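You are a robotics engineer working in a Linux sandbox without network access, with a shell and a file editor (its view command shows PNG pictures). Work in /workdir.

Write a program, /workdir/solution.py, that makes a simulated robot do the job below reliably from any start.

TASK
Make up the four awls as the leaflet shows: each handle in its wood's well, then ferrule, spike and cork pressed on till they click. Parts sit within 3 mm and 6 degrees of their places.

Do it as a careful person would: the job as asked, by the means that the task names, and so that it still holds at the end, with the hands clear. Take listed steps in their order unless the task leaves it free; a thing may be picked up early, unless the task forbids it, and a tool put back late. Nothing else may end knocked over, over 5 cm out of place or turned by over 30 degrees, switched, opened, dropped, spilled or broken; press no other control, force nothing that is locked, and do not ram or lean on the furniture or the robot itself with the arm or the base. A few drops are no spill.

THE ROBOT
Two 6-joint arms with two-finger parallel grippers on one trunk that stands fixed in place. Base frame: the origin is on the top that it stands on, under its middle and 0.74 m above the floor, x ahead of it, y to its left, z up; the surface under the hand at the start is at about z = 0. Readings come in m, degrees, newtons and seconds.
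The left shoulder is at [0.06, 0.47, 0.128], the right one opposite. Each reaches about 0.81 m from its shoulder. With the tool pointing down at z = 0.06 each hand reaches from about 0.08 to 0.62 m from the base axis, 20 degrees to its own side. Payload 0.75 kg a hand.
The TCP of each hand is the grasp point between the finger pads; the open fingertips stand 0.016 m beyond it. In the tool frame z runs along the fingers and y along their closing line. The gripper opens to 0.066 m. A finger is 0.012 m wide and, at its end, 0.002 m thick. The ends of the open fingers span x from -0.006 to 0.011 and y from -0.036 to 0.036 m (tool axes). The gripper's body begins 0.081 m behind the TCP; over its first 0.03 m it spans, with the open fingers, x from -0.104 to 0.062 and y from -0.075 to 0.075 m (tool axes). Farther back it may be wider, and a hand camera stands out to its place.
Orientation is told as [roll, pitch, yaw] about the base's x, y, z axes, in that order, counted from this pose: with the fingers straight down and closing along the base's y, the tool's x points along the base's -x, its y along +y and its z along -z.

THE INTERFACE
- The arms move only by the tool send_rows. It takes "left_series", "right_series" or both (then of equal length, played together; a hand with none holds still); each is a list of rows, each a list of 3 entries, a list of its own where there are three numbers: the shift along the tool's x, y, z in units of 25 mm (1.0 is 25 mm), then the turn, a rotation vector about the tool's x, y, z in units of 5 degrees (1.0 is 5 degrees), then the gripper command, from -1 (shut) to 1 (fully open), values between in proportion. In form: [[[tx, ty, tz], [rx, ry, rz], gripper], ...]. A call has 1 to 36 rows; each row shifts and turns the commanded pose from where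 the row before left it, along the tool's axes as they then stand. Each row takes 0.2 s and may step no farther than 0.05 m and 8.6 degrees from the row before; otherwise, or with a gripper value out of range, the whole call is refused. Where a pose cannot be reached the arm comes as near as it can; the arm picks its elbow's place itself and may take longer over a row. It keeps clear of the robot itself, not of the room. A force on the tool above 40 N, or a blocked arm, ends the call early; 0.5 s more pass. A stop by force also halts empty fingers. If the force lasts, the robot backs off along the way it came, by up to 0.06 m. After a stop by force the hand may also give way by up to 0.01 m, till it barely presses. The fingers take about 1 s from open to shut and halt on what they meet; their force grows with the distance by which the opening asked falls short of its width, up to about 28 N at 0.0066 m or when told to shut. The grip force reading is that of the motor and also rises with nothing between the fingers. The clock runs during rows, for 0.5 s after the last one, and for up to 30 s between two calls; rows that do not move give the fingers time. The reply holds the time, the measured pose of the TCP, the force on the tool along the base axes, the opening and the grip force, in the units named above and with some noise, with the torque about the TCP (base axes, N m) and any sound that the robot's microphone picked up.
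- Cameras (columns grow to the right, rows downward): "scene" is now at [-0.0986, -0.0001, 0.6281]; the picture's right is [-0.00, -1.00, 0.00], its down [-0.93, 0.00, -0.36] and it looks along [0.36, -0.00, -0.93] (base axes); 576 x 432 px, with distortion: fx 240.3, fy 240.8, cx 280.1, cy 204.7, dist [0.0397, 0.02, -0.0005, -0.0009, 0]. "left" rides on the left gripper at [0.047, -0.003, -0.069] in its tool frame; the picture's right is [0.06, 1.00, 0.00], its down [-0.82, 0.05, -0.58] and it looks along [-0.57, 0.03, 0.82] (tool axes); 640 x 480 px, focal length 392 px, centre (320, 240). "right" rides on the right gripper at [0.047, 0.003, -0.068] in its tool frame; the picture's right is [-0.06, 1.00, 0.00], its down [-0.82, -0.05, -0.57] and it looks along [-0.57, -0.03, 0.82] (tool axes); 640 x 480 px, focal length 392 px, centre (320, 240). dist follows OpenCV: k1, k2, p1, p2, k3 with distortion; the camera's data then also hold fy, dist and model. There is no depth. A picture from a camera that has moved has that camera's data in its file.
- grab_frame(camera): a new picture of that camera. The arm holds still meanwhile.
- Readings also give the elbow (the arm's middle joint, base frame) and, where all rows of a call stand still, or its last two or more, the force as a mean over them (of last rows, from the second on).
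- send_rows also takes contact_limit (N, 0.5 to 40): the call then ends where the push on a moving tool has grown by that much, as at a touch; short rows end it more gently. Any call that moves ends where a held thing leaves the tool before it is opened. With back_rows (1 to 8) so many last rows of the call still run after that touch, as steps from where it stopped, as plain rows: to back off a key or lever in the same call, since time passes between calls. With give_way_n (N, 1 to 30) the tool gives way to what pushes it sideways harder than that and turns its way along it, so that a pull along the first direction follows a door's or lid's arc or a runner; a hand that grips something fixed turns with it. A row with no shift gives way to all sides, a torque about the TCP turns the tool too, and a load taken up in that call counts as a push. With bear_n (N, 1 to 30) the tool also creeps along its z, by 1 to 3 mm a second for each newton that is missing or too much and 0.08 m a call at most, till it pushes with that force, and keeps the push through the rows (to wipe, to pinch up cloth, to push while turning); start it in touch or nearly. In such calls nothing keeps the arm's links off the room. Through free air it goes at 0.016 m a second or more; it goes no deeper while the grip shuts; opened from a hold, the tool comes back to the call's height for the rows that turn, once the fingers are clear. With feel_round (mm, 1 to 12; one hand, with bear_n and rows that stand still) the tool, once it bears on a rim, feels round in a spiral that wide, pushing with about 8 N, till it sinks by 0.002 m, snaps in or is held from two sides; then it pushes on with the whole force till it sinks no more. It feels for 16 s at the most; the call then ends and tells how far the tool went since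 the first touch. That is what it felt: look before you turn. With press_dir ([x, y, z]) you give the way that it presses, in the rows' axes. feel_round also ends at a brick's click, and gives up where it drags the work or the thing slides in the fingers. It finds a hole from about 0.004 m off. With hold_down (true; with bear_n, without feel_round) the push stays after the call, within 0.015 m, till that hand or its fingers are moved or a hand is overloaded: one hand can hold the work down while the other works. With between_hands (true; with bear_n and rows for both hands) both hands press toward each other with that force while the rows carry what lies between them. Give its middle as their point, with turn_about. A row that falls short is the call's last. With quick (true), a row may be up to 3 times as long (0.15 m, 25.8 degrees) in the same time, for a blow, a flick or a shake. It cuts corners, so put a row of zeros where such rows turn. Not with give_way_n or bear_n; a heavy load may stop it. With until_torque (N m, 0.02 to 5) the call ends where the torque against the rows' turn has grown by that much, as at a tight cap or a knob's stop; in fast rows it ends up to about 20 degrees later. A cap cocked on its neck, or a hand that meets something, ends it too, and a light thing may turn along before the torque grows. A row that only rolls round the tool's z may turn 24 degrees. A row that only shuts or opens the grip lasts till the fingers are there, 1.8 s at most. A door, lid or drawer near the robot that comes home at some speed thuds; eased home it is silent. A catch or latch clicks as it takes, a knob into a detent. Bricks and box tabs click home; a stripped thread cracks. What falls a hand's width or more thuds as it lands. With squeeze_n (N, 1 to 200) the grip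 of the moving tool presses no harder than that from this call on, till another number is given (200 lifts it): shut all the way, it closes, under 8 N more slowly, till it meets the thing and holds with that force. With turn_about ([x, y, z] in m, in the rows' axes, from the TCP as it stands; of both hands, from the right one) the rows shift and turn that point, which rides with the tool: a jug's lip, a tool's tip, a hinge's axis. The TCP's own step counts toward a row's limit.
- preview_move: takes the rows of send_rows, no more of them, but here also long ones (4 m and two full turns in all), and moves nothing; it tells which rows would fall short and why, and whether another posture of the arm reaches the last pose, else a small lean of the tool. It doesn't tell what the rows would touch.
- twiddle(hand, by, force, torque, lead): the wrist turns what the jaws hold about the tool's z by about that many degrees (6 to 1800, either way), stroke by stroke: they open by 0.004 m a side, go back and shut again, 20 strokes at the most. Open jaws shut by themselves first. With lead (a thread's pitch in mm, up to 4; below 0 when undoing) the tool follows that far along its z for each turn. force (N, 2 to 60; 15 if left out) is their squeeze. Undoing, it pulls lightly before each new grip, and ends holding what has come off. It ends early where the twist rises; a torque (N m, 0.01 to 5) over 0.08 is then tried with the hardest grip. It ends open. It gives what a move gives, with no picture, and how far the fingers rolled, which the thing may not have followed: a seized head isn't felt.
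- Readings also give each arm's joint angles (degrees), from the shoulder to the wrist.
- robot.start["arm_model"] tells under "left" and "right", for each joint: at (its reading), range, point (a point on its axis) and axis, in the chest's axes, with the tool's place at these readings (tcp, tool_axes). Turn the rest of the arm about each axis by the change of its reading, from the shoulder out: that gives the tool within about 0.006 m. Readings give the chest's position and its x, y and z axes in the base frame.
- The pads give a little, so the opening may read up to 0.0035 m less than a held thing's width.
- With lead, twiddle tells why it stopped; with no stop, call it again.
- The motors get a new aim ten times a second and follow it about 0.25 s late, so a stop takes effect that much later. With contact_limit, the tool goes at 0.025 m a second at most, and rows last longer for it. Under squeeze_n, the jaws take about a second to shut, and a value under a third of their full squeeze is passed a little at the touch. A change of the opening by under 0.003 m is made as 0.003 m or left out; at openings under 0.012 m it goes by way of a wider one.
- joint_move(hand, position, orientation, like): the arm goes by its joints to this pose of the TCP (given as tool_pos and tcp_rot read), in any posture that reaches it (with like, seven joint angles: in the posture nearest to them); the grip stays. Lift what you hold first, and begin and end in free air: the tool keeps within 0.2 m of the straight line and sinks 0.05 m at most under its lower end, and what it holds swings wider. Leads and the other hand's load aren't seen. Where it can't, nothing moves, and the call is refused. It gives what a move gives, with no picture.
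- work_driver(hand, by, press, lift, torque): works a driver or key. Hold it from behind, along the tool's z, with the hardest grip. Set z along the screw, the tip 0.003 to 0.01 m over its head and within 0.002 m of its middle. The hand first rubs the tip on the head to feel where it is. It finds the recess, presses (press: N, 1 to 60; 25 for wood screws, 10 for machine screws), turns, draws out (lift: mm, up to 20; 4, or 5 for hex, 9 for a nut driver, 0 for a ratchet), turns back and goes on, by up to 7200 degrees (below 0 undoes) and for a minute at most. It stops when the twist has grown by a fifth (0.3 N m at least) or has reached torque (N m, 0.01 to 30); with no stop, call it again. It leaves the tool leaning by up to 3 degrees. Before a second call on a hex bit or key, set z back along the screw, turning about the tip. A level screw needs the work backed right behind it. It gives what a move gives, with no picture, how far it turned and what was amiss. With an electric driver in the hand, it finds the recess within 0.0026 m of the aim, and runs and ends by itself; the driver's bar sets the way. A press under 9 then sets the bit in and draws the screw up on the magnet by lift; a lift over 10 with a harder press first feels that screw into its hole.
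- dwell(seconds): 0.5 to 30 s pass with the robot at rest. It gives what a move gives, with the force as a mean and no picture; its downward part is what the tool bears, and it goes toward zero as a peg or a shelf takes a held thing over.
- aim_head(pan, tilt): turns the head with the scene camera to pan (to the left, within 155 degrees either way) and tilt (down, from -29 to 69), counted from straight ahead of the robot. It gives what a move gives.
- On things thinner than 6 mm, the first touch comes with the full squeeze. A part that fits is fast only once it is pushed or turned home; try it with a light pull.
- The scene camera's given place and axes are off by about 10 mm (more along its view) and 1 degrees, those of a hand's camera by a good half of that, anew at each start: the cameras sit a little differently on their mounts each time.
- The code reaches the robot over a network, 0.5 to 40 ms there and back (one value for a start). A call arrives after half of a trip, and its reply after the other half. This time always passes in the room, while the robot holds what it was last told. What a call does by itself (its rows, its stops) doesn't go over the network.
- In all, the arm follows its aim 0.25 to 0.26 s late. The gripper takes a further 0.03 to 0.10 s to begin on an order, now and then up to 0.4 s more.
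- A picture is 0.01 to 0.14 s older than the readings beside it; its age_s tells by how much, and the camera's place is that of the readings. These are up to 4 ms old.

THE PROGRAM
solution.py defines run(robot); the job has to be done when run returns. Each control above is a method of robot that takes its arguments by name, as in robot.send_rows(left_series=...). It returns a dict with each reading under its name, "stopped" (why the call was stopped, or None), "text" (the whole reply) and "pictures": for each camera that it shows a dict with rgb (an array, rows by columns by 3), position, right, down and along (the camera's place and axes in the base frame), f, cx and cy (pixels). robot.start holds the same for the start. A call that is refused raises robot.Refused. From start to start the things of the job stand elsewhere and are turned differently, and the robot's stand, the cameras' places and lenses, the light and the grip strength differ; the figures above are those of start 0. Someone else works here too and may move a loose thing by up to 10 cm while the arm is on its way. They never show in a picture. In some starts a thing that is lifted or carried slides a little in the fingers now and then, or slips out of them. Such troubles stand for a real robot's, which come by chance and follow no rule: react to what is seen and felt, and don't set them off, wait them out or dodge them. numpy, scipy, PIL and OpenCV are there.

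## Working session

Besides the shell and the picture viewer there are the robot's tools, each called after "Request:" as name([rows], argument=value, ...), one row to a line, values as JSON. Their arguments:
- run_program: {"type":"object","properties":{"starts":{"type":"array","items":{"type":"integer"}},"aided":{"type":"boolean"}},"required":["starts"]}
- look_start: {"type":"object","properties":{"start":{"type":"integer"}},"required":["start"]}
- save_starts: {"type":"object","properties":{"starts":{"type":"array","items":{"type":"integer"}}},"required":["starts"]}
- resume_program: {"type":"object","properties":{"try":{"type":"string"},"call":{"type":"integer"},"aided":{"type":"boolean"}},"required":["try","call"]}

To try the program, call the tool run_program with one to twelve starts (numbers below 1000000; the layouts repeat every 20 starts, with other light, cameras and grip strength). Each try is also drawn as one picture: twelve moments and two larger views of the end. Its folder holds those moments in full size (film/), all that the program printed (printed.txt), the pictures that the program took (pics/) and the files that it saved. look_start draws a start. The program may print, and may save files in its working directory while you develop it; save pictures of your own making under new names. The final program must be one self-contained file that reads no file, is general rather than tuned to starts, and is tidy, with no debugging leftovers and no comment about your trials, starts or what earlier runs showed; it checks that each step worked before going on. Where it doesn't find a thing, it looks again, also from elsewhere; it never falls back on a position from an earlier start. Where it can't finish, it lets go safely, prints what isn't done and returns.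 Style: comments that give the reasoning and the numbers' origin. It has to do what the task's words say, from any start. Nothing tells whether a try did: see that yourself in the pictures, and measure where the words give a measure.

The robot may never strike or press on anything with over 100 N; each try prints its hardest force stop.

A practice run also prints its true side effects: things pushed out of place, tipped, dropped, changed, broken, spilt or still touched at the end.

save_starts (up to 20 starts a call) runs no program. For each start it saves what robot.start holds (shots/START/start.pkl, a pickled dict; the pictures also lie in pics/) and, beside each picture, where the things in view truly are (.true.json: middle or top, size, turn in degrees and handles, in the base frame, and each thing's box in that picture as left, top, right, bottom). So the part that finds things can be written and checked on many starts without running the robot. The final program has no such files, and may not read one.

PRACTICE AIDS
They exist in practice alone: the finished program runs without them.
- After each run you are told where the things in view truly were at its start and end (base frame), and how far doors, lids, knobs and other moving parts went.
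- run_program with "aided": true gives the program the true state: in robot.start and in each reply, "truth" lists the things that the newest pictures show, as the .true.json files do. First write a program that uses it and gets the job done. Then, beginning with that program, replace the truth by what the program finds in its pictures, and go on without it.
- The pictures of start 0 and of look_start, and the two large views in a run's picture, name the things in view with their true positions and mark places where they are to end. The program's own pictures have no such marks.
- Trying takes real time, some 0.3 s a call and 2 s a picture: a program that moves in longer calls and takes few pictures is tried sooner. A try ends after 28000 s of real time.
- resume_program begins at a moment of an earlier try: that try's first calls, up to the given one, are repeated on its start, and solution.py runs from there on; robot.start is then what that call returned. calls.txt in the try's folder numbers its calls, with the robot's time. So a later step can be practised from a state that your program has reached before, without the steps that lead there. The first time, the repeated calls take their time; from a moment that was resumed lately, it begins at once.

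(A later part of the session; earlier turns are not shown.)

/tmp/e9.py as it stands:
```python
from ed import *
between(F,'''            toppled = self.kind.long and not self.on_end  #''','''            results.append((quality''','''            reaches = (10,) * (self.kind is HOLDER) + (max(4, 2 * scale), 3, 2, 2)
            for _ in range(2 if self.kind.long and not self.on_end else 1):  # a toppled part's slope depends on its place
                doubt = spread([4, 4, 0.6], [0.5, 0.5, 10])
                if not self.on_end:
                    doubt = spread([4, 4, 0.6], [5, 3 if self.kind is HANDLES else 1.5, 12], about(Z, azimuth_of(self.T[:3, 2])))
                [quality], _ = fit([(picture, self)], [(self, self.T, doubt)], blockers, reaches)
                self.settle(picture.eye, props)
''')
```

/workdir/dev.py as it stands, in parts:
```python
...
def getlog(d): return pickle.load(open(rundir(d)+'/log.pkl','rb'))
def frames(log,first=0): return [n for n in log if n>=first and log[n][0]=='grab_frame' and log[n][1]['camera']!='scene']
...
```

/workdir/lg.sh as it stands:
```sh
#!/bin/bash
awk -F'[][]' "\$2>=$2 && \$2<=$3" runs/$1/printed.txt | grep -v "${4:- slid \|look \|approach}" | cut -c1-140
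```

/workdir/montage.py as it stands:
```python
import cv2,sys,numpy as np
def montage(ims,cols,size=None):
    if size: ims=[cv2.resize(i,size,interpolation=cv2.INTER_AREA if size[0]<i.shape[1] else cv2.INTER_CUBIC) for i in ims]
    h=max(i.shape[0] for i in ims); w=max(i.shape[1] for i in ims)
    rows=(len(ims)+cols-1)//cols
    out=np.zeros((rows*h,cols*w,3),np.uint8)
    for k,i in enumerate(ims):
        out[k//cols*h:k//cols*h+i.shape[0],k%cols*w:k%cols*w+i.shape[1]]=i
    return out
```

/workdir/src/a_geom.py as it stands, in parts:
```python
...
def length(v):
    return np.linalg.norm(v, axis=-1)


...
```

```bash
cd /workdir && cat src/c_vision.py
```

```text
# ---------------------------------------------------------------- shapes

def segment(a, b, count, lo=0.05, hi=0.95):
    """Points along a line, and its direction at each."""
    a, b = np.array(a, float), np.array(b, float)
    return a + np.linspace(lo, hi, count)[:, None] * (b - a), np.tile(unit(b - a), (count, 1))


def circle(centre, radius, count):
    a = (np.arange(count) + 0.5) * 2 * np.pi / count
    return centre + radius * np.c_[np.cos(a), np.sin(a), 0 * a], np.c_[-np.sin(a), np.cos(a), 0 * a]


class Convex:
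    """A convex solid that can hide things and be run into."""

    def __init__(self, corners):
        self.corners = np.asarray(corners, float)
        self.planes = np.unique(ConvexHull(corners).equations.round(7), axis=0)

    def distance(self, points):
        """Exact before a face, too small off an edge, and so on the safe side."""
        return (self.planes[:, :3] @ points.reshape(-1, 3).T + self.planes[:, 3:]).max(0).reshape(points.shape[:-1])

    def hides(self, eye, points):
        start = self.planes[:, :3] @ eye + self.planes[:, 3]
        rate = (points - eye) @ self.planes[:, :3].T
        t = -start / np.where(np.abs(rate) < 1e-12, 1e-12, rate)
        enter = np.where(rate < 0, t, 0).max(1)
        return np.maximum(enter, 0) < np.minimum(np.where(rate >= 0, t, 1).min(1), 0.995)


class Turned:
    """A part that is round about its z. The profile lists (radius, z) in mm from the middle of
    the foot outward, up and back in; a third entry marks a sharp edge that shows as a line."""

    def __init__(self, profile, trust):
        self.profile, self.trust = np.array([p[:2] for p in profile]) * MM, trust
        self.sharp = [i for i, p in enumerate(profile) if len(p) > 2]
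        self.radius, self.height = self.profile.max(0)
        step = np.roll(self.profile, -1, 0) - self.profile
        self.normals = unit(np.c_[step[:, 1], -step[:, 0]])
        # Edge points lie closer on a thin part's ends, and wider apart along a long flank, so that both have a say.
        self.spacing = np.clip(self.radius / 8, 0.4 * MM, 1.3 * MM)
        at, normal = [], []
        for i, side in enumerate(length(step)):
            if self.normals[i, 0] > 0.05:
                count = max(1, round(side / max(self.spacing, self.height / self.radius * 0.08 * MM)))
                at += [self.profile[i] + step[i] * (k + 0.5) / count for k in range(count)]
                normal += [self.normals[i]] * count
        self.flank, self.flank_normals = np.array(at), np.array(normal)
        rings = np.array([circle([0, 0, z], r, 14)[0] for r, z in self.profile])
        self.pieces = [np.vstack(rings[i:i + 2]) for i in np.flatnonzero(self.normals[:, 0] > 0.05)]
        # The section as a picture, 0.1 mm a cell, for testing lines of sight.
        self.section = np.zeros((int(self.height * 1e4) + 4, int(self.radius * 1e4) + 4), np.uint8)
        cv2.fillPoly(self.section, [np.round(self.profile * 1e4 + [0, 1]).astype(np.int32)], 1)
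        self.section = cv2.erode(self.section, np.ones((3, 3), np.uint8))

    def lowest(self, T):
        """The height of its lowest point at this pose."""
        return T[2, 3] + (self.profile @ [-length(T[:2, 2]), T[2, 2]]).min()

    def outline(self, eye):
        """Edge points as seen from the eye: places, normals of their planes of sight (outward),
        and the colour step expected across them (none: anything may lie behind)."""
        reach, bearing = np.hypot(eye[0], eye[1]), np.arctan2(eye[1], eye[0])
        (r, z), (nr, nz) = self.flank.T, self.flank_normals.T
        cos = (r - nz * (eye[2] - z) / nr) / reach
        points, normals, plain = [], [], []
        for side in (1, -1):
            a = bearing + side * np.arccos(np.clip(cos, -1, 1))
            points.append(np.c_[r * np.cos(a), r * np.sin(a), z][np.abs(cos) < 1])
            normals.append(np.c_[nr * np.cos(a), nr * np.sin(a), nz][np.abs(cos) < 1])
            plain += [True] * len(points[-1])
        for i, (r, z) in enumerate(self.profile):
            if r < 0.5 * MM:
                continue
            ring, along = circle([0, 0, z], r, max(12, int(2 * np.pi * r / self.spacing)))
            faces = [np.c_[ring[:, :2] / r * n[0], np.full(len(ring), n[1])] for n in self.normals[[i - 1, i]]]
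            seen = [((eye - ring) * n).sum(1) > 0 for n in faces]
            keep = seen[0] | seen[1] if i in self.sharp else seen[0] ^ seen[1]
            normal = unit(np.cross(ring - eye, along))
            normal *= np.sign((normal * (faces[0] + faces[1])).sum(1))[:, None]
            points.append(ring[keep])
            normals.append(normal[keep])
            plain += [i not in self.sharp] * keep.sum()
        points, normals = np.vstack(points), np.vstack(normals)
        # A rounded edge does not show against the same part behind it.
        keep = ~self.hides(eye, eye + (points + 0.15 * MM * normals - eye) * np.where(plain, 1.5, 1)[:, None])
        return points[keep], normals[keep], np.zeros((keep.sum(), 3))

    def hides(self, eye, points):
        ray = points - eye
        flat = (ray[:, :2] ** 2).sum(1) + 1e-12
        nearest = -(ray[:, :2] @ eye[:2]) / flat
        half = np.sqrt(np.maximum(self.radius ** 2 - eye[:2] @ eye[:2] + nearest ** 2 * flat, 0) / flat)
        ends = np.sort((np.array([0, self.height]) - eye[2]) / (ray[:, 2:] + 1e-12), axis=1)
        lo = np.maximum(np.maximum(nearest - half, ends[:, 0]), 0)
        hi = np.minimum(np.minimum(nearest + half, ends[:, 1]), 0.996)
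        near = np.flatnonzero(hi > lo)
        t = lo[near, None] + (hi - lo)[near, None] * np.linspace(0, 1, 40)
        x = eye + t[..., None] * ray[near, None]
        row = np.clip(np.round(x[..., 2] * 1e4 + 1).astype(int), 0, self.section.shape[0] - 1)
        col = np.clip(np.round(np.hypot(x[..., 0], x[..., 1]) * 1e4).astype(int), 0, self.section.shape[1] - 1)
        hidden = np.zeros(len(points), bool)
        hidden[near] = self.section[row, col].any(1)
        return hidden


class Compound:
    """A shape made of convex solids."""

    def __init__(self, solids):
        self.solids, self.pieces = solids, [solid.corners for solid in solids]

    def hides(self, eye, points):
        return np.any([solid.hides(eye, points) for solid in self.solids], axis=0)


class Edged(Compound):
    """A shape with fixed edges. Each runs so that, seen from outside, the colour step given with
    it (red, green, blue) is met on crossing it from left to right."""

    trust = 50

    def __init__(self, edges, solids):
        super().__init__(solids)
        self.points, self.along = (np.vstack([e[0][k] for e in edges]) for k in (0, 1))
        self.steps = np.vstack([np.tile(unit(np.array(e[1], float)), (len(e[0][0]), 1)) for e in edges])

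    def outline(self, eye):
        return self.points, unit(np.cross(self.points - eye, self.along)), self.steps


def box_corners(lo, hi):
    return np.array([[x, y, z] for x in (lo[0], hi[0]) for y in (lo[1], hi[1]) for z in (lo[2], hi[2])])


def rectangle(lo, hi, z, spacing):
    corners = [(lo[0], lo[1], z), (hi[0], lo[1], z), (hi[0], hi[1], z), (lo[0], hi[1], z)]
    return [segment(a, b, max(3, int(np.linalg.norm(np.subtract(a, b)) / spacing)), 0.08, 0.92)
            for a, b in zip(corners, corners[1:] + corners[:1])]


# The rack, measured in pictures. Its origin is on its top, in the middle of the row of wells; x
# points away from the labels.
RACK_HEIGHT = 0.0322
RACK_LO, RACK_HI = np.array([-0.046, -0.1446]), np.array([0.0295, 0.1446])
WELLS = np.array([[0, y, 0] for y in (0.096, 0.032, -0.032, -0.096)])
LABEL_AT, LABEL_HALF = np.array([-0.034, 0]), np.array([0.00653, 0.02903])


def rack_shape():
    edges = [(side, (-1, -0.3, 0)) for side in rectangle(RACK_LO, RACK_HI, 0, 0.005)[:3]]
    for well in WELLS:
        middle = well[:2] + LABEL_AT
        edges += [(side, (0, -0.3, -1)) for side in rectangle(middle - LABEL_HALF, middle + LABEL_HALF, 0.0002, 0.003)]
        edges.append((circle(well, 0.01875, 32), (1, 1, 0.5)))
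    return Edged(edges, [Convex(box_corners([*RACK_LO, -RACK_HEIGHT], [*RACK_HI, -0.0005]))])


def finger_shape(opening):
    """Both fingers in the tool's frame. The corners (mm, y from the pad) were triangulated in the
    hand cameras' pictures: the fingers meet at their tips and spread behind them."""
    near, far, outer = (9.0, 0.04, 16.1), (-0.9, -0.11, 15.8), (9.0, 1.57, 16.1)
    far_back, outer_back = (-18.1, 4.74, -31.0), (15.8, 16.5, -18.0)
    tip = [near, far, outer, (-0.9, 1.6, 15.8), (-25, 6.7, -50), (-25, 28, -50), (22.2, 6.7, -50), (22.2, 30.5, -50)]
    root = box_corners((-27, 8, -81), (24, 45, -42))
    edges, solids = [], []
    for side in (1, -1):
        def place(p):
            return ((np.array(p) + [-1.0, 0, 0.4]) * MM + [0, opening / 2, 0]) * [1, side, 1]
        for a, b, count, lo, hi in ((near, far, 10, 0.1, 0.9), (far, far_back, 30, 0.03, 1), (outer_back, outer, 30, 0, 0.97)):
            points, along = segment(place(a), place(b), count, lo, hi)
            edges.append(((points, along * side), (1, 1, 1)))
        solids += [Convex(place(tip)), Convex(place(root))]
    return Edged(edges, solids)


RACK = rack_shape()
LABELS = Compound([Convex(box_corners([*LABEL_AT - LABEL_HALF, 0], [*LABEL_AT + LABEL_HALF, 0.001]) + well) for well in WELLS])

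# The loose block that the spikes stand in, and the leaflet's folded card, measured like the rack.
# The block's origin is under its middle; the leaflet's is in the middle of its front foot.
BLOCK_HALF, BLOCK_HEIGHT = np.array([0.025, 0.08]), 0.028
BLOCK_HOLES = np.array([[0, y, 0.006] for y in (0.06, 0.02, -0.02, -0.06)])
BLOCK = Edged([(side, (-1, -0.3, 0)) for side in rectangle(-BLOCK_HALF, BLOCK_HALF, BLOCK_HEIGHT - 0.0012, 0.003)],
              [Convex(box_corners([*-BLOCK_HALF, 0], [*BLOCK_HALF, BLOCK_HEIGHT - 0.0016]))])
LEAFLET = Edged([(segment(a, b, count), (-1, 0, 0)) for a, b, count in (((0.02, 0.2, 0.062), (0, 0.2, 0.007), 20),
                                                                        ((0, 0.2, 0.007), (0, -0.2, 0.007), 50),
                                                                        ((0, -0.2, 0.007), (0.02, -0.2, 0.062), 20))],
                [Convex([(x, y, z) for x, z in ((-0.006, 0), (0.0965, 0.28), (0.2, 0)) for y in (-0.22, 0.22)])])
# The window behind the leaflet, and the neighbours' leaflets to either side. The origin is under the
# leaflet's front foot, in line with the rack.
WALLS = Compound([Convex(box_corners(*ends)) for ends in (((0.21, -1, -0.1), (0.6, 1, 1)), ((-0.1, 0.7, 0), (0.3, 1, 0.3)),
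                                                          ((-0.1, -1, 0), (0.3, -0.7, 0.3)))])

# The parts' profiles were fitted to their outlines in close pictures. Gloss shifts the edges of metal, so those count less.
HANDLE = Turned([(0, 0), (12.5, 0), (15.7, 1.6), (16.9, 6), (17, 20), (17, 29), (16.4, 34), (12.8, 44), (10, 53),
                 (10.2, 57), (11.4, 62), (11.1, 64), (10.6, 66, "sharp"), (6.25, 66), (6.25, 79), (5.5, 80), (3.5, 80),
                 (2.65, 79, "sharp"), (2.65, 56), (0, 56)], 30)
FERRULE = Turned([(7.1, 0), (8.05, 0), (8.42, 0.3), (8.42, 13.7), (8.05, 14), (7.1, 14), (6.7, 13.5), (6.6, 0.5)], 15)
SPIKE = Turned([(0, 0), (2, 0), (2.46, 0.5), (2.46, 66), (1.9, 78), (0.4, 92), (0, 92)], 10)
CORK = Turned([(0, 15), (2.7, 15), (2.7, 1.2), (3.8, 0, "sharp"), (8.1, 0, "sharp"), (8.7, 1.2), (7.5, 22.8), (6.9, 24, "sharp"),
               (0, 24)], 15)


# ---------------------------------------------------------------- pictures and fitting

class Body:
    """A shape at a pose. With a parent, the pose is in the parent's frame and rides along."""

    def __init__(self, shape, T, parent=None):
        self.shape, self.T, self.parent = shape, T, parent
        self.covariance = None  # of its twist, after the last fit

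    @property
    def world(self):
        return self.T if self.parent is None else self.parent.world @ self.T

    @world.setter
    def world(self, T):
        self.T = T if self.parent is None else inverse(self.parent.world) @ T

    def rides_on(self, other):
        return self is other or (self.parent is not None and self.parent.rides_on(other))

    def hides(self, eye, points):
        back = inverse(self.world)
        return self.shape.hides(apply(back, eye), apply(back, points))


def camera_pose(shot):
    return pose(shot["position"], nearest_rotation(np.transpose([shot["right"], shot["down"], shot["along"]])))


class Picture:
    """A picture, freed of lens distortion, and the body that is its camera."""

    def __init__(self, shot, camera):
        self.camera, self.f = camera, shot["f"]
        self.centre = np.array([shot["cx"], shot["cy"]]) - 0.5  # pixel middles have whole numbers
        rgb = np.ascontiguousarray(shot["rgb"])
        if "dist" in shot:
            lens, plain = (np.array([[self.f, 0, self.centre[0]], [0, fy, self.centre[1]], [0, 0, 1]])
                           for fy in (shot["fy"], self.f))
            rgb = cv2.undistort(rgb, lens, np.asarray(shot["dist"], float), None, plain)
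        self.rgb = rgb.astype(np.float32)
        self.size = np.array(rgb.shape[1::-1])

    @property
    def eye(self):
        return self.camera.world[:3, 3]

    def project(self, points):
        """Pixels and depths of points in the world."""
        x = apply(inverse(self.camera.world), points)
        return x[..., :2] / np.maximum(x[..., 2:], 1e-3) * self.f + self.centre, x[..., 2]

    def rays(self, pixels):
        xy = (np.asarray(pixels, float) - self.centre) / self.f
        return np.concatenate([xy, np.ones_like(xy[..., :1])], -1) @ self.camera.world[:3, :3].T

    def on_level(self, pixels, z):
        rays = self.rays(pixels)
        return self.eye + rays * (z - self.eye[2]) / rays[..., 2:]

    def inside(self, pixels, border=4):
        return ((pixels > border) & (pixels < self.size - 1 - border)).all(-1)

    def sample(self, pixels, image=None):
        pixels = pixels.astype(np.float32)
        return cv2.remap(self.rgb if image is None else image, pixels[..., 0], pixels[..., 1],
                         cv2.INTER_LINEAR, borderMode=cv2.BORDER_REPLICATE)

    def silhouette(self, shape, T, corner, size):
        """A mask of the shape at this pose, in a window of the picture."""
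        mask = np.zeros(size[::-1], np.uint8)
        for piece in shape.pieces:
            pixels = np.round((self.project(apply(T, piece))[0] - corner) * 16).astype(np.int32)
            cv2.fillConvexPoly(mask, cv2.convexHull(pixels), 1, shift=4)
        return mask

    def outline(self, body, blockers):
        """The body's edge points in view: world places, pixels, normals in the picture, the pixels
        that each moves along its normal for a shift in the world, and the colour steps."""
        T = body.world
        points, normals, steps = body.shape.outline(apply(inverse(T), self.eye))
        points, normals = apply(T, points), normals @ T[:3, :3].T
        pixels, depth = self.project(points)
        keep = self.inside(pixels) & (depth > 0.02)
        for other in blockers:
            if other is not body and keep.any():
                # An edge within 2 pixels of something nearer is as good as hidden.
                aside = normals[keep] * (2 * depth[keep, None] / self.f)
                keep[keep] = ~(other.hides(self.eye, points[keep] + aside) | other.hides(self.eye, points[keep] - aside))
        flat = (normals @ self.camera.world[:3, :3])[:, :2]
        gain = normals * (self.f / (np.maximum(depth, 1e-3) * (np.linalg.norm(flat, axis=1) + 1e-9)))[:, None]
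        return points[keep], pixels[keep], unit(flat)[keep], gain[keep], steps[keep]

    def edges(self, pixels, normals, steps, reach):
        """How far along each normal the edge lies, and its contrast against the local brightness."""
        s = np.arange(-2 * round(reach) - 5, 2 * round(reach) + 6) / 2
        line = pixels[:, None] + s[:, None] * normals[:, None]
        along = np.c_[-normals[:, 1], normals[:, 0]][:, None]
        cut = sum(self.sample(line + k * along) for k in (-1, 0, 1)) / 3
        slope = 2 * gaussian_filter1d(cut, 1.4, axis=1, order=1)
        known = steps.any(1)[:, None]
        rise = np.where(known, np.einsum("nkc,nc->nk", slope, steps), np.linalg.norm(slope, axis=2))
        contrast = rise / (gaussian_filter1d(cut.mean(2), 4, axis=1) + 20)
        peak = (rise[:, 4:-4] >= rise[:, 3:-5]) & (rise[:, 4:-4] > rise[:, 5:-3])
        # Beyond a clear contrast, nearness counts for more than strength.
        merit = np.where(peak, np.tanh(contrast[:, 4:-4] / 0.12), 0) * np.exp(-0.5 * (s[4:-4] / (0.8 * reach)) ** 2)
        k, i = merit.argmax(1) + 4, np.arange(len(pixels))
        a, b, c = rise[i, k - 1], rise[i, k], rise[i, k + 1]
        offset = s[k] + 0.5 * np.clip(0.5 * (a - c) / np.minimum(a - 2 * b + c, -1e-6), -1, 1)
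        return offset, np.where(merit.max(1) > 0, contrast[i, k], 0)

    def gradients(self, blur):
        smooth = np.log(cv2.GaussianBlur(self.rgb, (0, 0), blur) + 20)
        return np.stack([cv2.Sobel(smooth, cv2.CV_32F, *d) / 8 for d in ((1, 0), (0, 1))], 2) * blur

    def search(self, body, blockers, reach, variants=(None,), blur=1.5):
        """Slides the body's outline over the picture, for each of some poses of it. Returns the
        best score (0 to 1) and the world pose that goes with it."""
        field, kept, best = self.gradients(blur), body.T, (-1.0, body.world)
        stride = max(1, int(blur))
        grid = np.arange(-(int(reach) // stride), int(reach) // stride + 1) * stride
        shifts = np.stack(np.meshgrid(grid, grid), -1).reshape(-1, 2)
        for variant in variants:
            if variant is not None:
                body.world = variant
            points, pixels, normals, _, steps = self.outline(body, blockers)
            if len(points) >= 12:
                pick = np.linspace(0, len(points) - 1, min(len(points), 120)).astype(int)
                at = np.clip(np.round(pixels[pick]).astype(int) + shifts[:, None], 0, self.size - 1)
                slope = field[at[..., 1], at[..., 0]]
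                nx, ny = normals[pick].T[:, :, None].astype(np.float32)
                across = slope[..., 0, :] * nx + slope[..., 1, :] * ny
                if steps.any():
                    rise = (across * steps[pick].astype(np.float32)).sum(2)
                else:
                    lengthwise = slope[..., 1, :] * nx - slope[..., 0, :] * ny
                    rise = np.linalg.norm(across, axis=2) - np.linalg.norm(lengthwise, axis=2)
                score = np.tanh(rise / 0.08).mean(1) * (1 - 0.15 * (shifts ** 2).sum(1) / (reach ** 2 + 1))
                if score.max() > best[0]:
                    middle, depth = self.project(points.mean(0))
                    moved = (self.rays(middle + shifts[score.argmax()]) - self.rays(middle)) * depth
                    best = score.max(), shifted(body.world, moved)
            body.T = kept
        return best


def carry(offset):
    """Turns a twist about one point into the same motion about a point that lies offset from it."""
    A = np.eye(6)
    A[:3, 3:] = np.cross(np.eye(3), offset).T
    return A


def spread(shift, tilt, axes=np.eye(3), pivot=np.zeros(3)):
    """Inverse covariance of a body's twist, from standard deviations (mm, degrees) along these axes
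    that hold for a pivot, given as an offset from the body's origin."""
    info = np.zeros((6, 6))
    info[:3, :3] = axes @ np.diag(1 / (np.broadcast_to(shift, 3) * MM) ** 2) @ axes.T
    info[3:, 3:] = axes @ np.diag(1 / (np.broadcast_to(tilt, 3) * DEG) ** 2) @ axes.T
    return carry(pivot).T @ info @ carry(pivot)


# Of an outline's points in view: the share that lie on an edge, their number, and how exactly they lie there (0 to 1).
Quality = namedtuple("Quality", "share count closeness")


def fit(views, free, blockers, reaches=(6, 4, 3, 2, 2)):
    """Moves bodies until their outlines lie on the edges in the pictures.

    views: (picture, body) pairs. free: (body, expected world pose, inverse covariance) for each
    body that may move, hands included. Returns the quality of each view, and the covariance of all the twists."""
    bodies = [body for body, _, _ in free]
    expected = [T if body.parent is None else inverse(body.parent.world) @ T for body, T, _ in free]
    size = 6 * len(free)
    swell = np.zeros(len(views))  # blur and gloss make an outline look a little fat or thin
    for reach in reaches:
        prior = np.diag(np.r_[np.zeros(size), np.full(len(views), 1 / 0.3 ** 2)])
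        pull = np.r_[np.zeros(size), -swell]
        for k, (body, _, info) in enumerate(free):
            prior[6 * k:6 * k + 6, 6 * k:6 * k + 6] = info
            goal = expected[k] if body.parent is None else body.parent.world @ expected[k]
            pull[6 * k:6 * k + 6] = twist_to(body.world, goal)
        rows, misses, weights, quality = [np.zeros((0, len(pull)))], [[]], [[]], []
        for v, (picture, body) in enumerate(views):
            points, pixels, normals, gain, steps = picture.outline(body, blockers)
            if len(points) < 6:
                quality.append(Quality(0.0, 0, 0.0))
                continue
            miss, contrast = picture.edges(pixels + swell[v] * normals, normals, steps, reach)
            J = np.zeros((len(points), len(pull)))
            J[:, size + v] = 1
            for k, mover in enumerate(bodies):
                sign = int(body.rides_on(mover)) - int(picture.camera.rides_on(mover))
                if sign:
                    J[:, 6 * k:6 * k + 6] = sign * np.c_[gain, np.cross(points - mover.world[:3, 3], gain)]
            found = (contrast > 0.025) & (np.abs(miss) < 1.0)
            quality.append(Quality(found.mean(), len(found), (found * np.exp(-(miss / 0.7) ** 2)).mean()))
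            rows.append(J)
            misses.append(miss)
            # Neighbouring points err alike, so a view counts as a limited number of 0.35 pixel each.
            weights.append(np.clip((contrast - 0.015) / 0.05, 0, 1) * min(1, body.shape.trust / len(points)) / 0.35 ** 2)
        J, miss, weight = np.vstack(rows), np.concatenate(misses), np.concatenate(weights)
        step = np.zeros(len(pull))
        for width in reach * np.array([1.0, 0.6, 0.4, 0.25, 0.25]):
            w = weight / (1 + ((miss - J @ step) / width) ** 2) ** 2
            normal = prior + J.T @ (J * w[:, None])
            step = np.linalg.solve(normal, prior @ pull + J.T @ (w * miss))
        moved = [nudged(body.world, step[6 * k:6 * k + 6]) for k, body in enumerate(bodies)]
        moved = [T if body.parent is None else inverse(body.parent.world) @ T for body, T in zip(bodies, moved)]
        for body, T in zip(bodies, moved):
            body.T = T
        swell += step[size:]
    return quality, np.linalg.inv(normal)[:size, :size]
```

```bash
cd /workdir && ./lg.sh 037_start11 384 420 'slid \|look \|vacancy\|costs' | cut -c1-170 | head -50; cat > /tmp/a.py <<'E'
from dev import *
log=getlog('037_start11')
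for n in frames(log,385):
    if n>420: break
    for t in log[n][2].get('truth') or []:
        if 'spike' in t['name'] and 'block' not in t['name'] and t['centre'][2]>0.06: print(n,{k:v for k,v in t.items() if k not in('box','name')})
E
PYTHONPATH=. python /tmp/a.py | cut -c1-220
```

```text
[387] base 0.90 part 0.95 [ 0.1 -0.0 66.1] [-0.2  0.1]
[387] see ferrule 0.95
[387] plan spike [ 438.4 -172.6   53.5] right 4.89 50 to [371.9 181.2]
[391] base 0.88 part 0.82 [-0.0 59.8  6.0] [0.1 0.2]
[391] see spike 0.82
[391] approach spike True [0.2 1.2 0.4 0.0 0.0 0.0]
[393] base 0.86 part 0.81 [ 0.0 59.8  6.0] [ 0.2 -0.1]
[393] see spike 0.86
[393] approach spike False [ 0.5 -0.4  0.0  0.0  0.0  0.0]
[394] trim [ 0.2 -1.2 -0.0]
[395] grip spike 3.60
[398] held searched 0.62 0.82
[398] held 0.82 [ 4.7 -2.3 -4.5 -3.0 -5.9 -0.0]
[398] stop False [371.1 117.5  66.0] [-0.0  0.0  1.0] 36.55 q [63.2 48.4 53.9 -3.1 33.8  8.5]
[401] base None [  0.0  32.0 -22.2] [0.0 0.0]
[401] held 0.71 [ 0.2  0.3 -0.7 -0.2 -0.2  0.0]
[403] wedged? 0.74 0 [  0.1  30.4 -22.5] [2.3 3.2]
[403] base 0.74 [ -0.6  31.3 -22.1] [-0.1  0.1]
[403] held searched 0.63 0.64
[403] held 0.63 [ 0.1  0.1 -0.6 -0.2 -0.1  0.0]
[403] line up [-0.2  2.1  2.8] axis [0.1 0.7]
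[405] base 0.96 [ -0.3  31.4 -22.4] [-0.1  0.0]
[405] held searched 0.59 0.69
[405] held 0.59 [ 0.3  0.2 -0.5 -0.2 -0.2  0.0]
[405] line up [-0.4  0.2  1.7] axis [-0.2  0.1]
[406] felt [-0.0 -1.2  2.4] [2.1, 4.8, 0.5]
[407] felt [-0.0 -0.6  0.5] [-0.8, -2.3, 0.9]
[407] dipped 0 0.00 [-0.0 -0.6 -5.5] [-0.8, -2.3, 0.9]
[408] held searched 0.69 0.67
[408] held 0.69 [ 0.2  0.7 -0.7 -0.1 -0.1  0.0]
[408] dipped seen [ 0.1 -0.0 -5.4]
[409] lowered [ 2.4  3.6 18.4] [0.1, 0.8, 6.9]
[410] felt [ 0.9  1.0 25.4] [3.5, 5.3, 2.8]
[411] felt [-0.5  0.8 25.6] [-0.1, 1.4, 2.8]
[413] SETBACK the spike did not come to rest in its place
[417] stop False [370.7  53.5  66.0] [ 0.0 -0.0  1.0] 36.58 q [ 53.5  39.0  70.0  33.7  34.1 -44.6]
[420] base None [  0.0 -32.0 -22.2] [0.0 0.0]
[420] held searched 0.70 0.51
[420] held 0.70 [ 0.1 -0.3 -0.1 -0.1 -0.1 -0.0]Traceback (most recent call last):
  File "/tmp/a.py", line 1, in <module>
    from dev import *
  File "/workdir/dev.py", line 2, in <module>
    from montage import *
  File "/workdir/montage.py", line 1, in <module>
    import cv2,sys,numpy as np
ModuleNotFoundError: No module named 'cv2'
```

```bash
cd /workdir && echo $PYTHONPATH; cat > py <<'E'
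#!/bin/bash
cd /workdir && PYTHONPATH=/workdir:$PYTHONPATH exec python "$@"
E
chmod +x py; ./py /tmp/a.py | cut -c1-220
```

```text
398 {'centre': [0.415, -0.154, 0.123], 'size': [0.005, 0.005, 0.092], 'yaw': 76.0, 'tilt': 0, 'foot_top_z': [0.077, 0.169]}
401 {'centre': [0.355, 0.099, 0.189], 'size': [0.005, 0.005, 0.092], 'yaw': 161.0, 'tilt': 7, 'foot_top_z': [0.143, 0.235]}
403 {'centre': [0.368, 0.119, 0.144], 'size': [0.005, 0.005, 0.092], 'yaw': 161.0, 'tilt': 7, 'foot_top_z': [0.098, 0.19]}
405 {'centre': [0.368, 0.121, 0.144], 'size': [0.005, 0.005, 0.092], 'yaw': 161.0, 'tilt': 6, 'foot_top_z': [0.098, 0.19]}
408 {'centre': [0.368, 0.121, 0.136], 'size': [0.005, 0.005, 0.092], 'yaw': 160.0, 'tilt': 7, 'foot_top_z': [0.09, 0.182]}
420 {'centre': [0.364, 0.032, 0.189], 'size': [0.005, 0.005, 0.092], 'yaw': -178.0, 'tilt': 9, 'foot_top_z': [0.144, 0.235]}
```

```bash
cd /workdir && cat > /tmp/a.py <<'E'
from dev import *
for run,a,b,nm in (('039_start2',788,812,'cork'),('036_start8',112,130,'handle'),('036_start8',146,162,'handle'),('039_start6',110,124,'handle'),('035_start3',574,590,'cork'),('036_start8',536,550,'ferrule')):
    log=getlog(run); print(run)
    for n in frames(log,a):
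        if n>b: break
        side=log[n][1]['camera']; last=log[max(k for k in log if k<n and 'left_opening' in log[k][2])][2]
        p=np.array(last[side+'_tool_pos'])
        ts=[t for t in log[n][2].get('truth') or [] if nm in t['name'] and length(np.array(t['centre'])-p)<0.06]
        for t in ts: print(n,t['name'],(np.array(t['centre'])-p)*1e3,t['yaw'],t['tilt'],last[side+'_tcp_rot'])
E
./py /tmp/a.py | cut -c1-220
```

```text
039_start2
788 cork guard [ -5.20   1.20 -42.30] 157.0 91 [-1.0, -6.1, 156.8]
793 cork guard [  4.00  -4.10 -15.10] 174.0 91 [-1.3, -5.8, 157.0]
805 cork guard [ -1.30   1.70 -15.80] 116.0 85 [0.2, -5.6, -59.8]
807 cork guard [ -2.70   3.40 -15.40] -47.0 92 [0.3, 1.0, -59.9]
036_start8
125 padauk handle [ -3.50   5.90 -44.00] 139.0 2 [2.0, -0.4, -45.8]
128 padauk handle [ -4.00   8.50 -42.40] 129.0 0 [1.1, 2.2, -55.5]
130 padauk handle [ -3.70   8.40 -42.80] 130.0 0 [1.3, 2.2, -55.5]
036_start8
152 blackwood handle [ -5.60  -2.00 -46.80] -88.0 1 [2.2, -0.2, 4.5]
155 blackwood handle [ -4.70   5.80 -45.00] -135.0 3 [1.7, 0.1, -45.9]
157 blackwood handle [ -4.40   6.30 -45.30] -135.0 2 [2.3, -0.7, -45.7]
159 blackwood handle [ -2.10   4.20 -45.70] -134.0 1 [2.4, -4.1, -45.3]
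039_start6
116 boxwood handle [  0.40  -1.80 -47.90] 103.0 0 [-0.3, -5.3, 45.4]
119 boxwood handle [  0.90  -3.40 -52.00] 129.0 3 [-0.3, -4.7, 70.4]
121 boxwood handle [  0.60  -1.40 -52.10] 129.0 1 [0.8, -6.9, 70.3]
035_start3
575 cork guard [-6.50 10.40 -7.60] -27.0 92 [-2.5, -51.2, 110.3]
579 cork guard [  0.90   5.00 -16.30] -82.0 5 [0.8, 43.0, -80.6]
581 cork guard [  0.10   4.60 -16.60] -82.0 3 [1.0, 41.2, -80.7]
583 cork guard [ -0.30   5.50 -16.00] -82.0 4 [0.8, 42.2, -80.7]
585 cork guard [  1.30   4.10 -16.50] -82.0 1 [0.5, 39.5, -81.0]
588 cork guard [  0.80   3.30 -17.30] -81.0 1 [-0.3, 37.9, -80.7]
036_start8
539 brass ferrule [ -8.40  -0.30 -36.10] 23.0 0 [-2.1, 28.2, -7.3]
545 brass ferrule [-9.40  0.00 -6.30] 24.0 1 [-1.8, 27.9, -7.1]
548 brass ferrule [-8.40  2.00 -7.50] 24.0 1 [-1.0, 29.3, -5.9]
550 brass ferrule [-8.70  1.30 -7.50] 24.0 1 [-1.0, 29.6, -6.2]
```

```bash
cd /workdir && cat t_fall.py; cat ed.py; cat src/a_geom.py | head -60; python dips.py 039_start2 039_start6 039_start16 039_start17 037_start4 037_start5 037_start7 037_start9 037_start12 | cut -c1-200 | tail -30; cat dips.py; cat e9.py
```

```text
# single-view finds of a fallen part: run, kind, first, last, count
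from dev import *
import dev
LOG=[]
def note(*a): LOG.append(a)
dev.note=note
d,kn,a,z,cnt=sys.argv[1],sys.argv[2],*map(int,sys.argv[3:6]); kind=KN[kn]
log=getlog(d); ims=[]; t0=time.time(); k=0
for N in frames(log,a):
    tr=[t for t in log[N][2].get('truth') or [] if kn in t['name'] and t['tilt']>20]
    if N>z or not tr or k>=cnt or length(np.array(log[N][2]["pictures"][log[N][1]["camera"]]["position"])-tr[0]["centre"])>0.4: continue
    k+=1; job=load(d,N); b=job.bench; b.missed={kind}; t=tr[0]
    for p in [p for p in b.of_kind(kind) if p.parent in [None]+[x.hand for x in b.arms] and (not p.parent is None or length(p.middle-t['centre'])<0.03)]: b.parts.remove(p)
    for x in b.arms: x.held=None
    before=list(b.parts); LOG.clear(); arm,pic=shot(job,log,N); b.notice(arm,pic,keen=True)
    new=[p for p in b.parts if p not in before]
    print(N,'range %.2f'%length(pic.eye-t['centre']),'tilt',t['tilt'],*[(p.kind.name,((apply(p.world,p.shape.height/2*UP)-t['centre'])*1e3).round().astype(int).tolist(),round(90-p.slope/DEG),round(azimuth_of(p.world[:3,2])/DEG),np.round(np.r_[p.dbg[0],p.dbg[1],p.dbg[3]],2).tolist() if hasattr(p,'dbg') else 'seat') for p in new if p.kind is kind or length(p.middle-t['centre'])<0.05],[(round(float(l[3]),2)) for l in LOG if l[0]=='vacancy'])
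    known=[arm.hand]+b.room.fixtures+[p for p in b.parts if p.parent or p.kind is HOLDER]
    bd=Backdrop(pic,known+[b.labels],b.room.robot_balls(arm),props_among(known)); c=pic.project(new[0].middle if new and len(sys.argv)>7 else np.array(t['centre']))[0]
    im=overlay(pic,new,[],crop=(c,100),zoom=1.2); pic.rgb=np.where(bd.free[...,None]>0,bd.thing[...,None]*np.ones(3)*255,[60,0,90]); ims.append(np.vstack([im,overlay(pic,[],[],crop=(c,100),zoom=1.2)]))
print('t%.0f'%(time.time()-t0))
ims+=[ims[0]*0]*(-len(ims)%6); cv2.imwrite(sys.argv[6],np.vstack([hcat(ims[i:i+6]) for i in range(0,len(ims),6)]))
def sub(f,a,b,n=1):
    s=open(f).read(); assert s.count(a)>=1,(f,a); assert n!=1 or s.count(a)==1,(f,a,s.count(a)); open(f,'w').write(s.replace(a,b))
def between(f,a,b,new):
    s=open(f).read(); assert s.count(a)==1,(f,a,s.count(a)); i=s.index(a); j=s.index(b,i) if b else len(s); open(f,'w').write(s[:i]+new+s[j:])
A,B,C,D,E,F,G,H,I=['src/'+n for n in 'a_geom.py b_chain.py c_vision.py d_arm.py e_room.py f_find.py g_bench.py h_plan.py i_job.py'.split()]
from collections import namedtuple
from contextlib import contextmanager, suppress
from itertools import permutations, product

import cv2
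import numpy as np
from scipy.ndimage import gaussian_filter1d
from scipy.optimize import linear_sum_assignment
from scipy.spatial import ConvexHull
from scipy.spatial.distance import cdist
from scipy.spatial.transform import Rotation

MM = 1e-3
DEG = np.pi / 180
UP = np.array([0.0, 0.0, 1.0])
Y, Z = 1, 2


class Setback(Exception):
    """A step did not go as meant; the caller looks again and tries anew."""


# ---------------------------------------------------------------- poses (4 x 4 matrices, or stacks of them)

def length(v):
    return np.linalg.norm(v, axis=-1)


def unit(v):
    return v / (length(v)[..., None] + 1e-12)


def turn(rotvec):
    return Rotation.from_rotvec(rotvec).as_matrix()


def about(axis, angle):
    """Turns about the y or z axis."""
    R = np.zeros(np.shape(angle) + (3, 3))
    i, j = (axis + 1) % 3, (axis + 2) % 3
    R[..., axis, axis] = 1
    R[..., i, i] = R[..., j, j] = np.cos(angle)
    R[..., j, i], R[..., i, j] = np.sin(angle), -np.sin(angle)
    return R


def pose(p=(0, 0, 0), R=np.eye(3)):
    T = np.zeros(np.broadcast_shapes(np.shape(p)[:-1], R.shape[:-2]) + (4, 4))
    T[..., :3, :3], T[..., :3, 3], T[..., 3, 3] = R, p, 1
    return T


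def inverse(T):
    back = np.swapaxes(T[..., :3, :3], -1, -2)
    return pose(-(back @ T[..., :3, 3:])[..., 0], back)


def apply(T, points):
    moved = np.asarray(points, float) @ np.swapaxes(T[..., :3, :3], -1, -2)
    return moved + (T[..., None, :3, 3] if T.ndim > 2 and np.ndim(points) > 1 else T[..., :3, 3])
301 ferru l 0: {0|-0.2 0.7 -7.3}
345 ferru l 10: {0|0.1 0.3 -6.0}
392 cork l -60:
413 spike r 50: {0|-0.3 -1.4 -7.0}
460 spike r 35: {0|-0.5 -2.0 -6.2}
506 spike r 20: {0|-0.6 -1.5 -6.9}
551 spike r 10: {0|-0.8 -0.9 -6.5}
593 cork l -45: {0|-0.2 0.7 -5.5}
639 cork r -60: {0|-0.4 0.1 -7.6} X
705 cork r 65: X
717 cork r 65: X
761 cork l -45: {0|-0.8 -0.2 -7.5}
809 cork r 105:
832 cork l -45: {0|-0.6 -0.3 -7.4} X
== 037_start12

191 ferru l 0: {0|0.1 -0.1 -7.6}
235 ferru l 0: {0|0.0 -0.2 -7.0}
279 ferru l 5: {0|-0.1 0.7 -8.3}
325 ferru l 5: {0|-0.4 0.4 -6.4}
371 spike l 25: {0|-0.5 0.3 -5.1}
413 spike l 35: {0|-0.4 -0.0 -6.2}
458 spike r 25: {0|-0.3 -0.6 -10.5}
502 spike r 15: {0|-0.1 -0.4 -12.2}
546 cork r 55: {0|0.4 -0.5 -12.2}
591 cork r 65: {0|0.3 -1.1 -10.4}
639 cork r 95:
664 cork l -55: {0|0.4 0.6 -8.2}
709 cork r 95:
732 cork l -55: {0|-0.8 0.1 -7.1}
import sys,re
for d in sys.argv[1:]:
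    print('==',d); out=''
    for l in open('runs/%s/printed.txt'%d):
        w=l.replace('[',' ').replace(']',' ').split()
        if len(w)>2 and w[1]=='plan': out+='\n%s %s %s %s:'%(w[0],w[2][:5],w[6][0],w[8])
        if len(w)>2 and w[1]=='dipped' and w[2]!='seen': out+=' {%s|%s %s %s}'%(w[2],w[4],w[5],w[6])
        if len(w)>2 and w[1]=='SETBACK': out+=' X'
    print('\n'.join(x[:210] for x in out.split('\n') if 'handl' not in x or x.count('{')!=1))
def run(robot):
    def body(job):
        b = job.bench; arm = b.arms[1]
        for a in b.arms:
            a.slide(a.chain.shoulder + 0.24 * heading(a.q[0]) + 0.15 * UP - a.hand.T[:3, 3], free=False, step=0.03)
            a.get_in_step(); b.room.park(a)
        for r, z in ((0.18, 0.03), (0.25, 0.03), (0.32, 0.03), (0.39, 0.03), (0.45, 0.03), (0.25, 0.2), (0.32, 0.2)):
            rows, aim = [], arm.aim
            bs = [0, 15, 30, 45, 60] + list(range(70, 128, 2))
            for bearing in bs:
                T = pose(arm.chain.shoulder * [1, 1, 0] + r * heading(bearing * DEG) + z * UP, attitude(bearing * DEG, 0))
                step = (twist_to(aim, T).reshape(2, 3) @ aim[:3, :3] / [[0.025], [5 * DEG]]).round(7)
                rows.append([*step.tolist(), 1.0]); aim = T
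            rep = robot.preview_move(right_series=rows)
            print(r, z, rep['text'][:700])
        print(bs)
    dev_run(robot, body)
```

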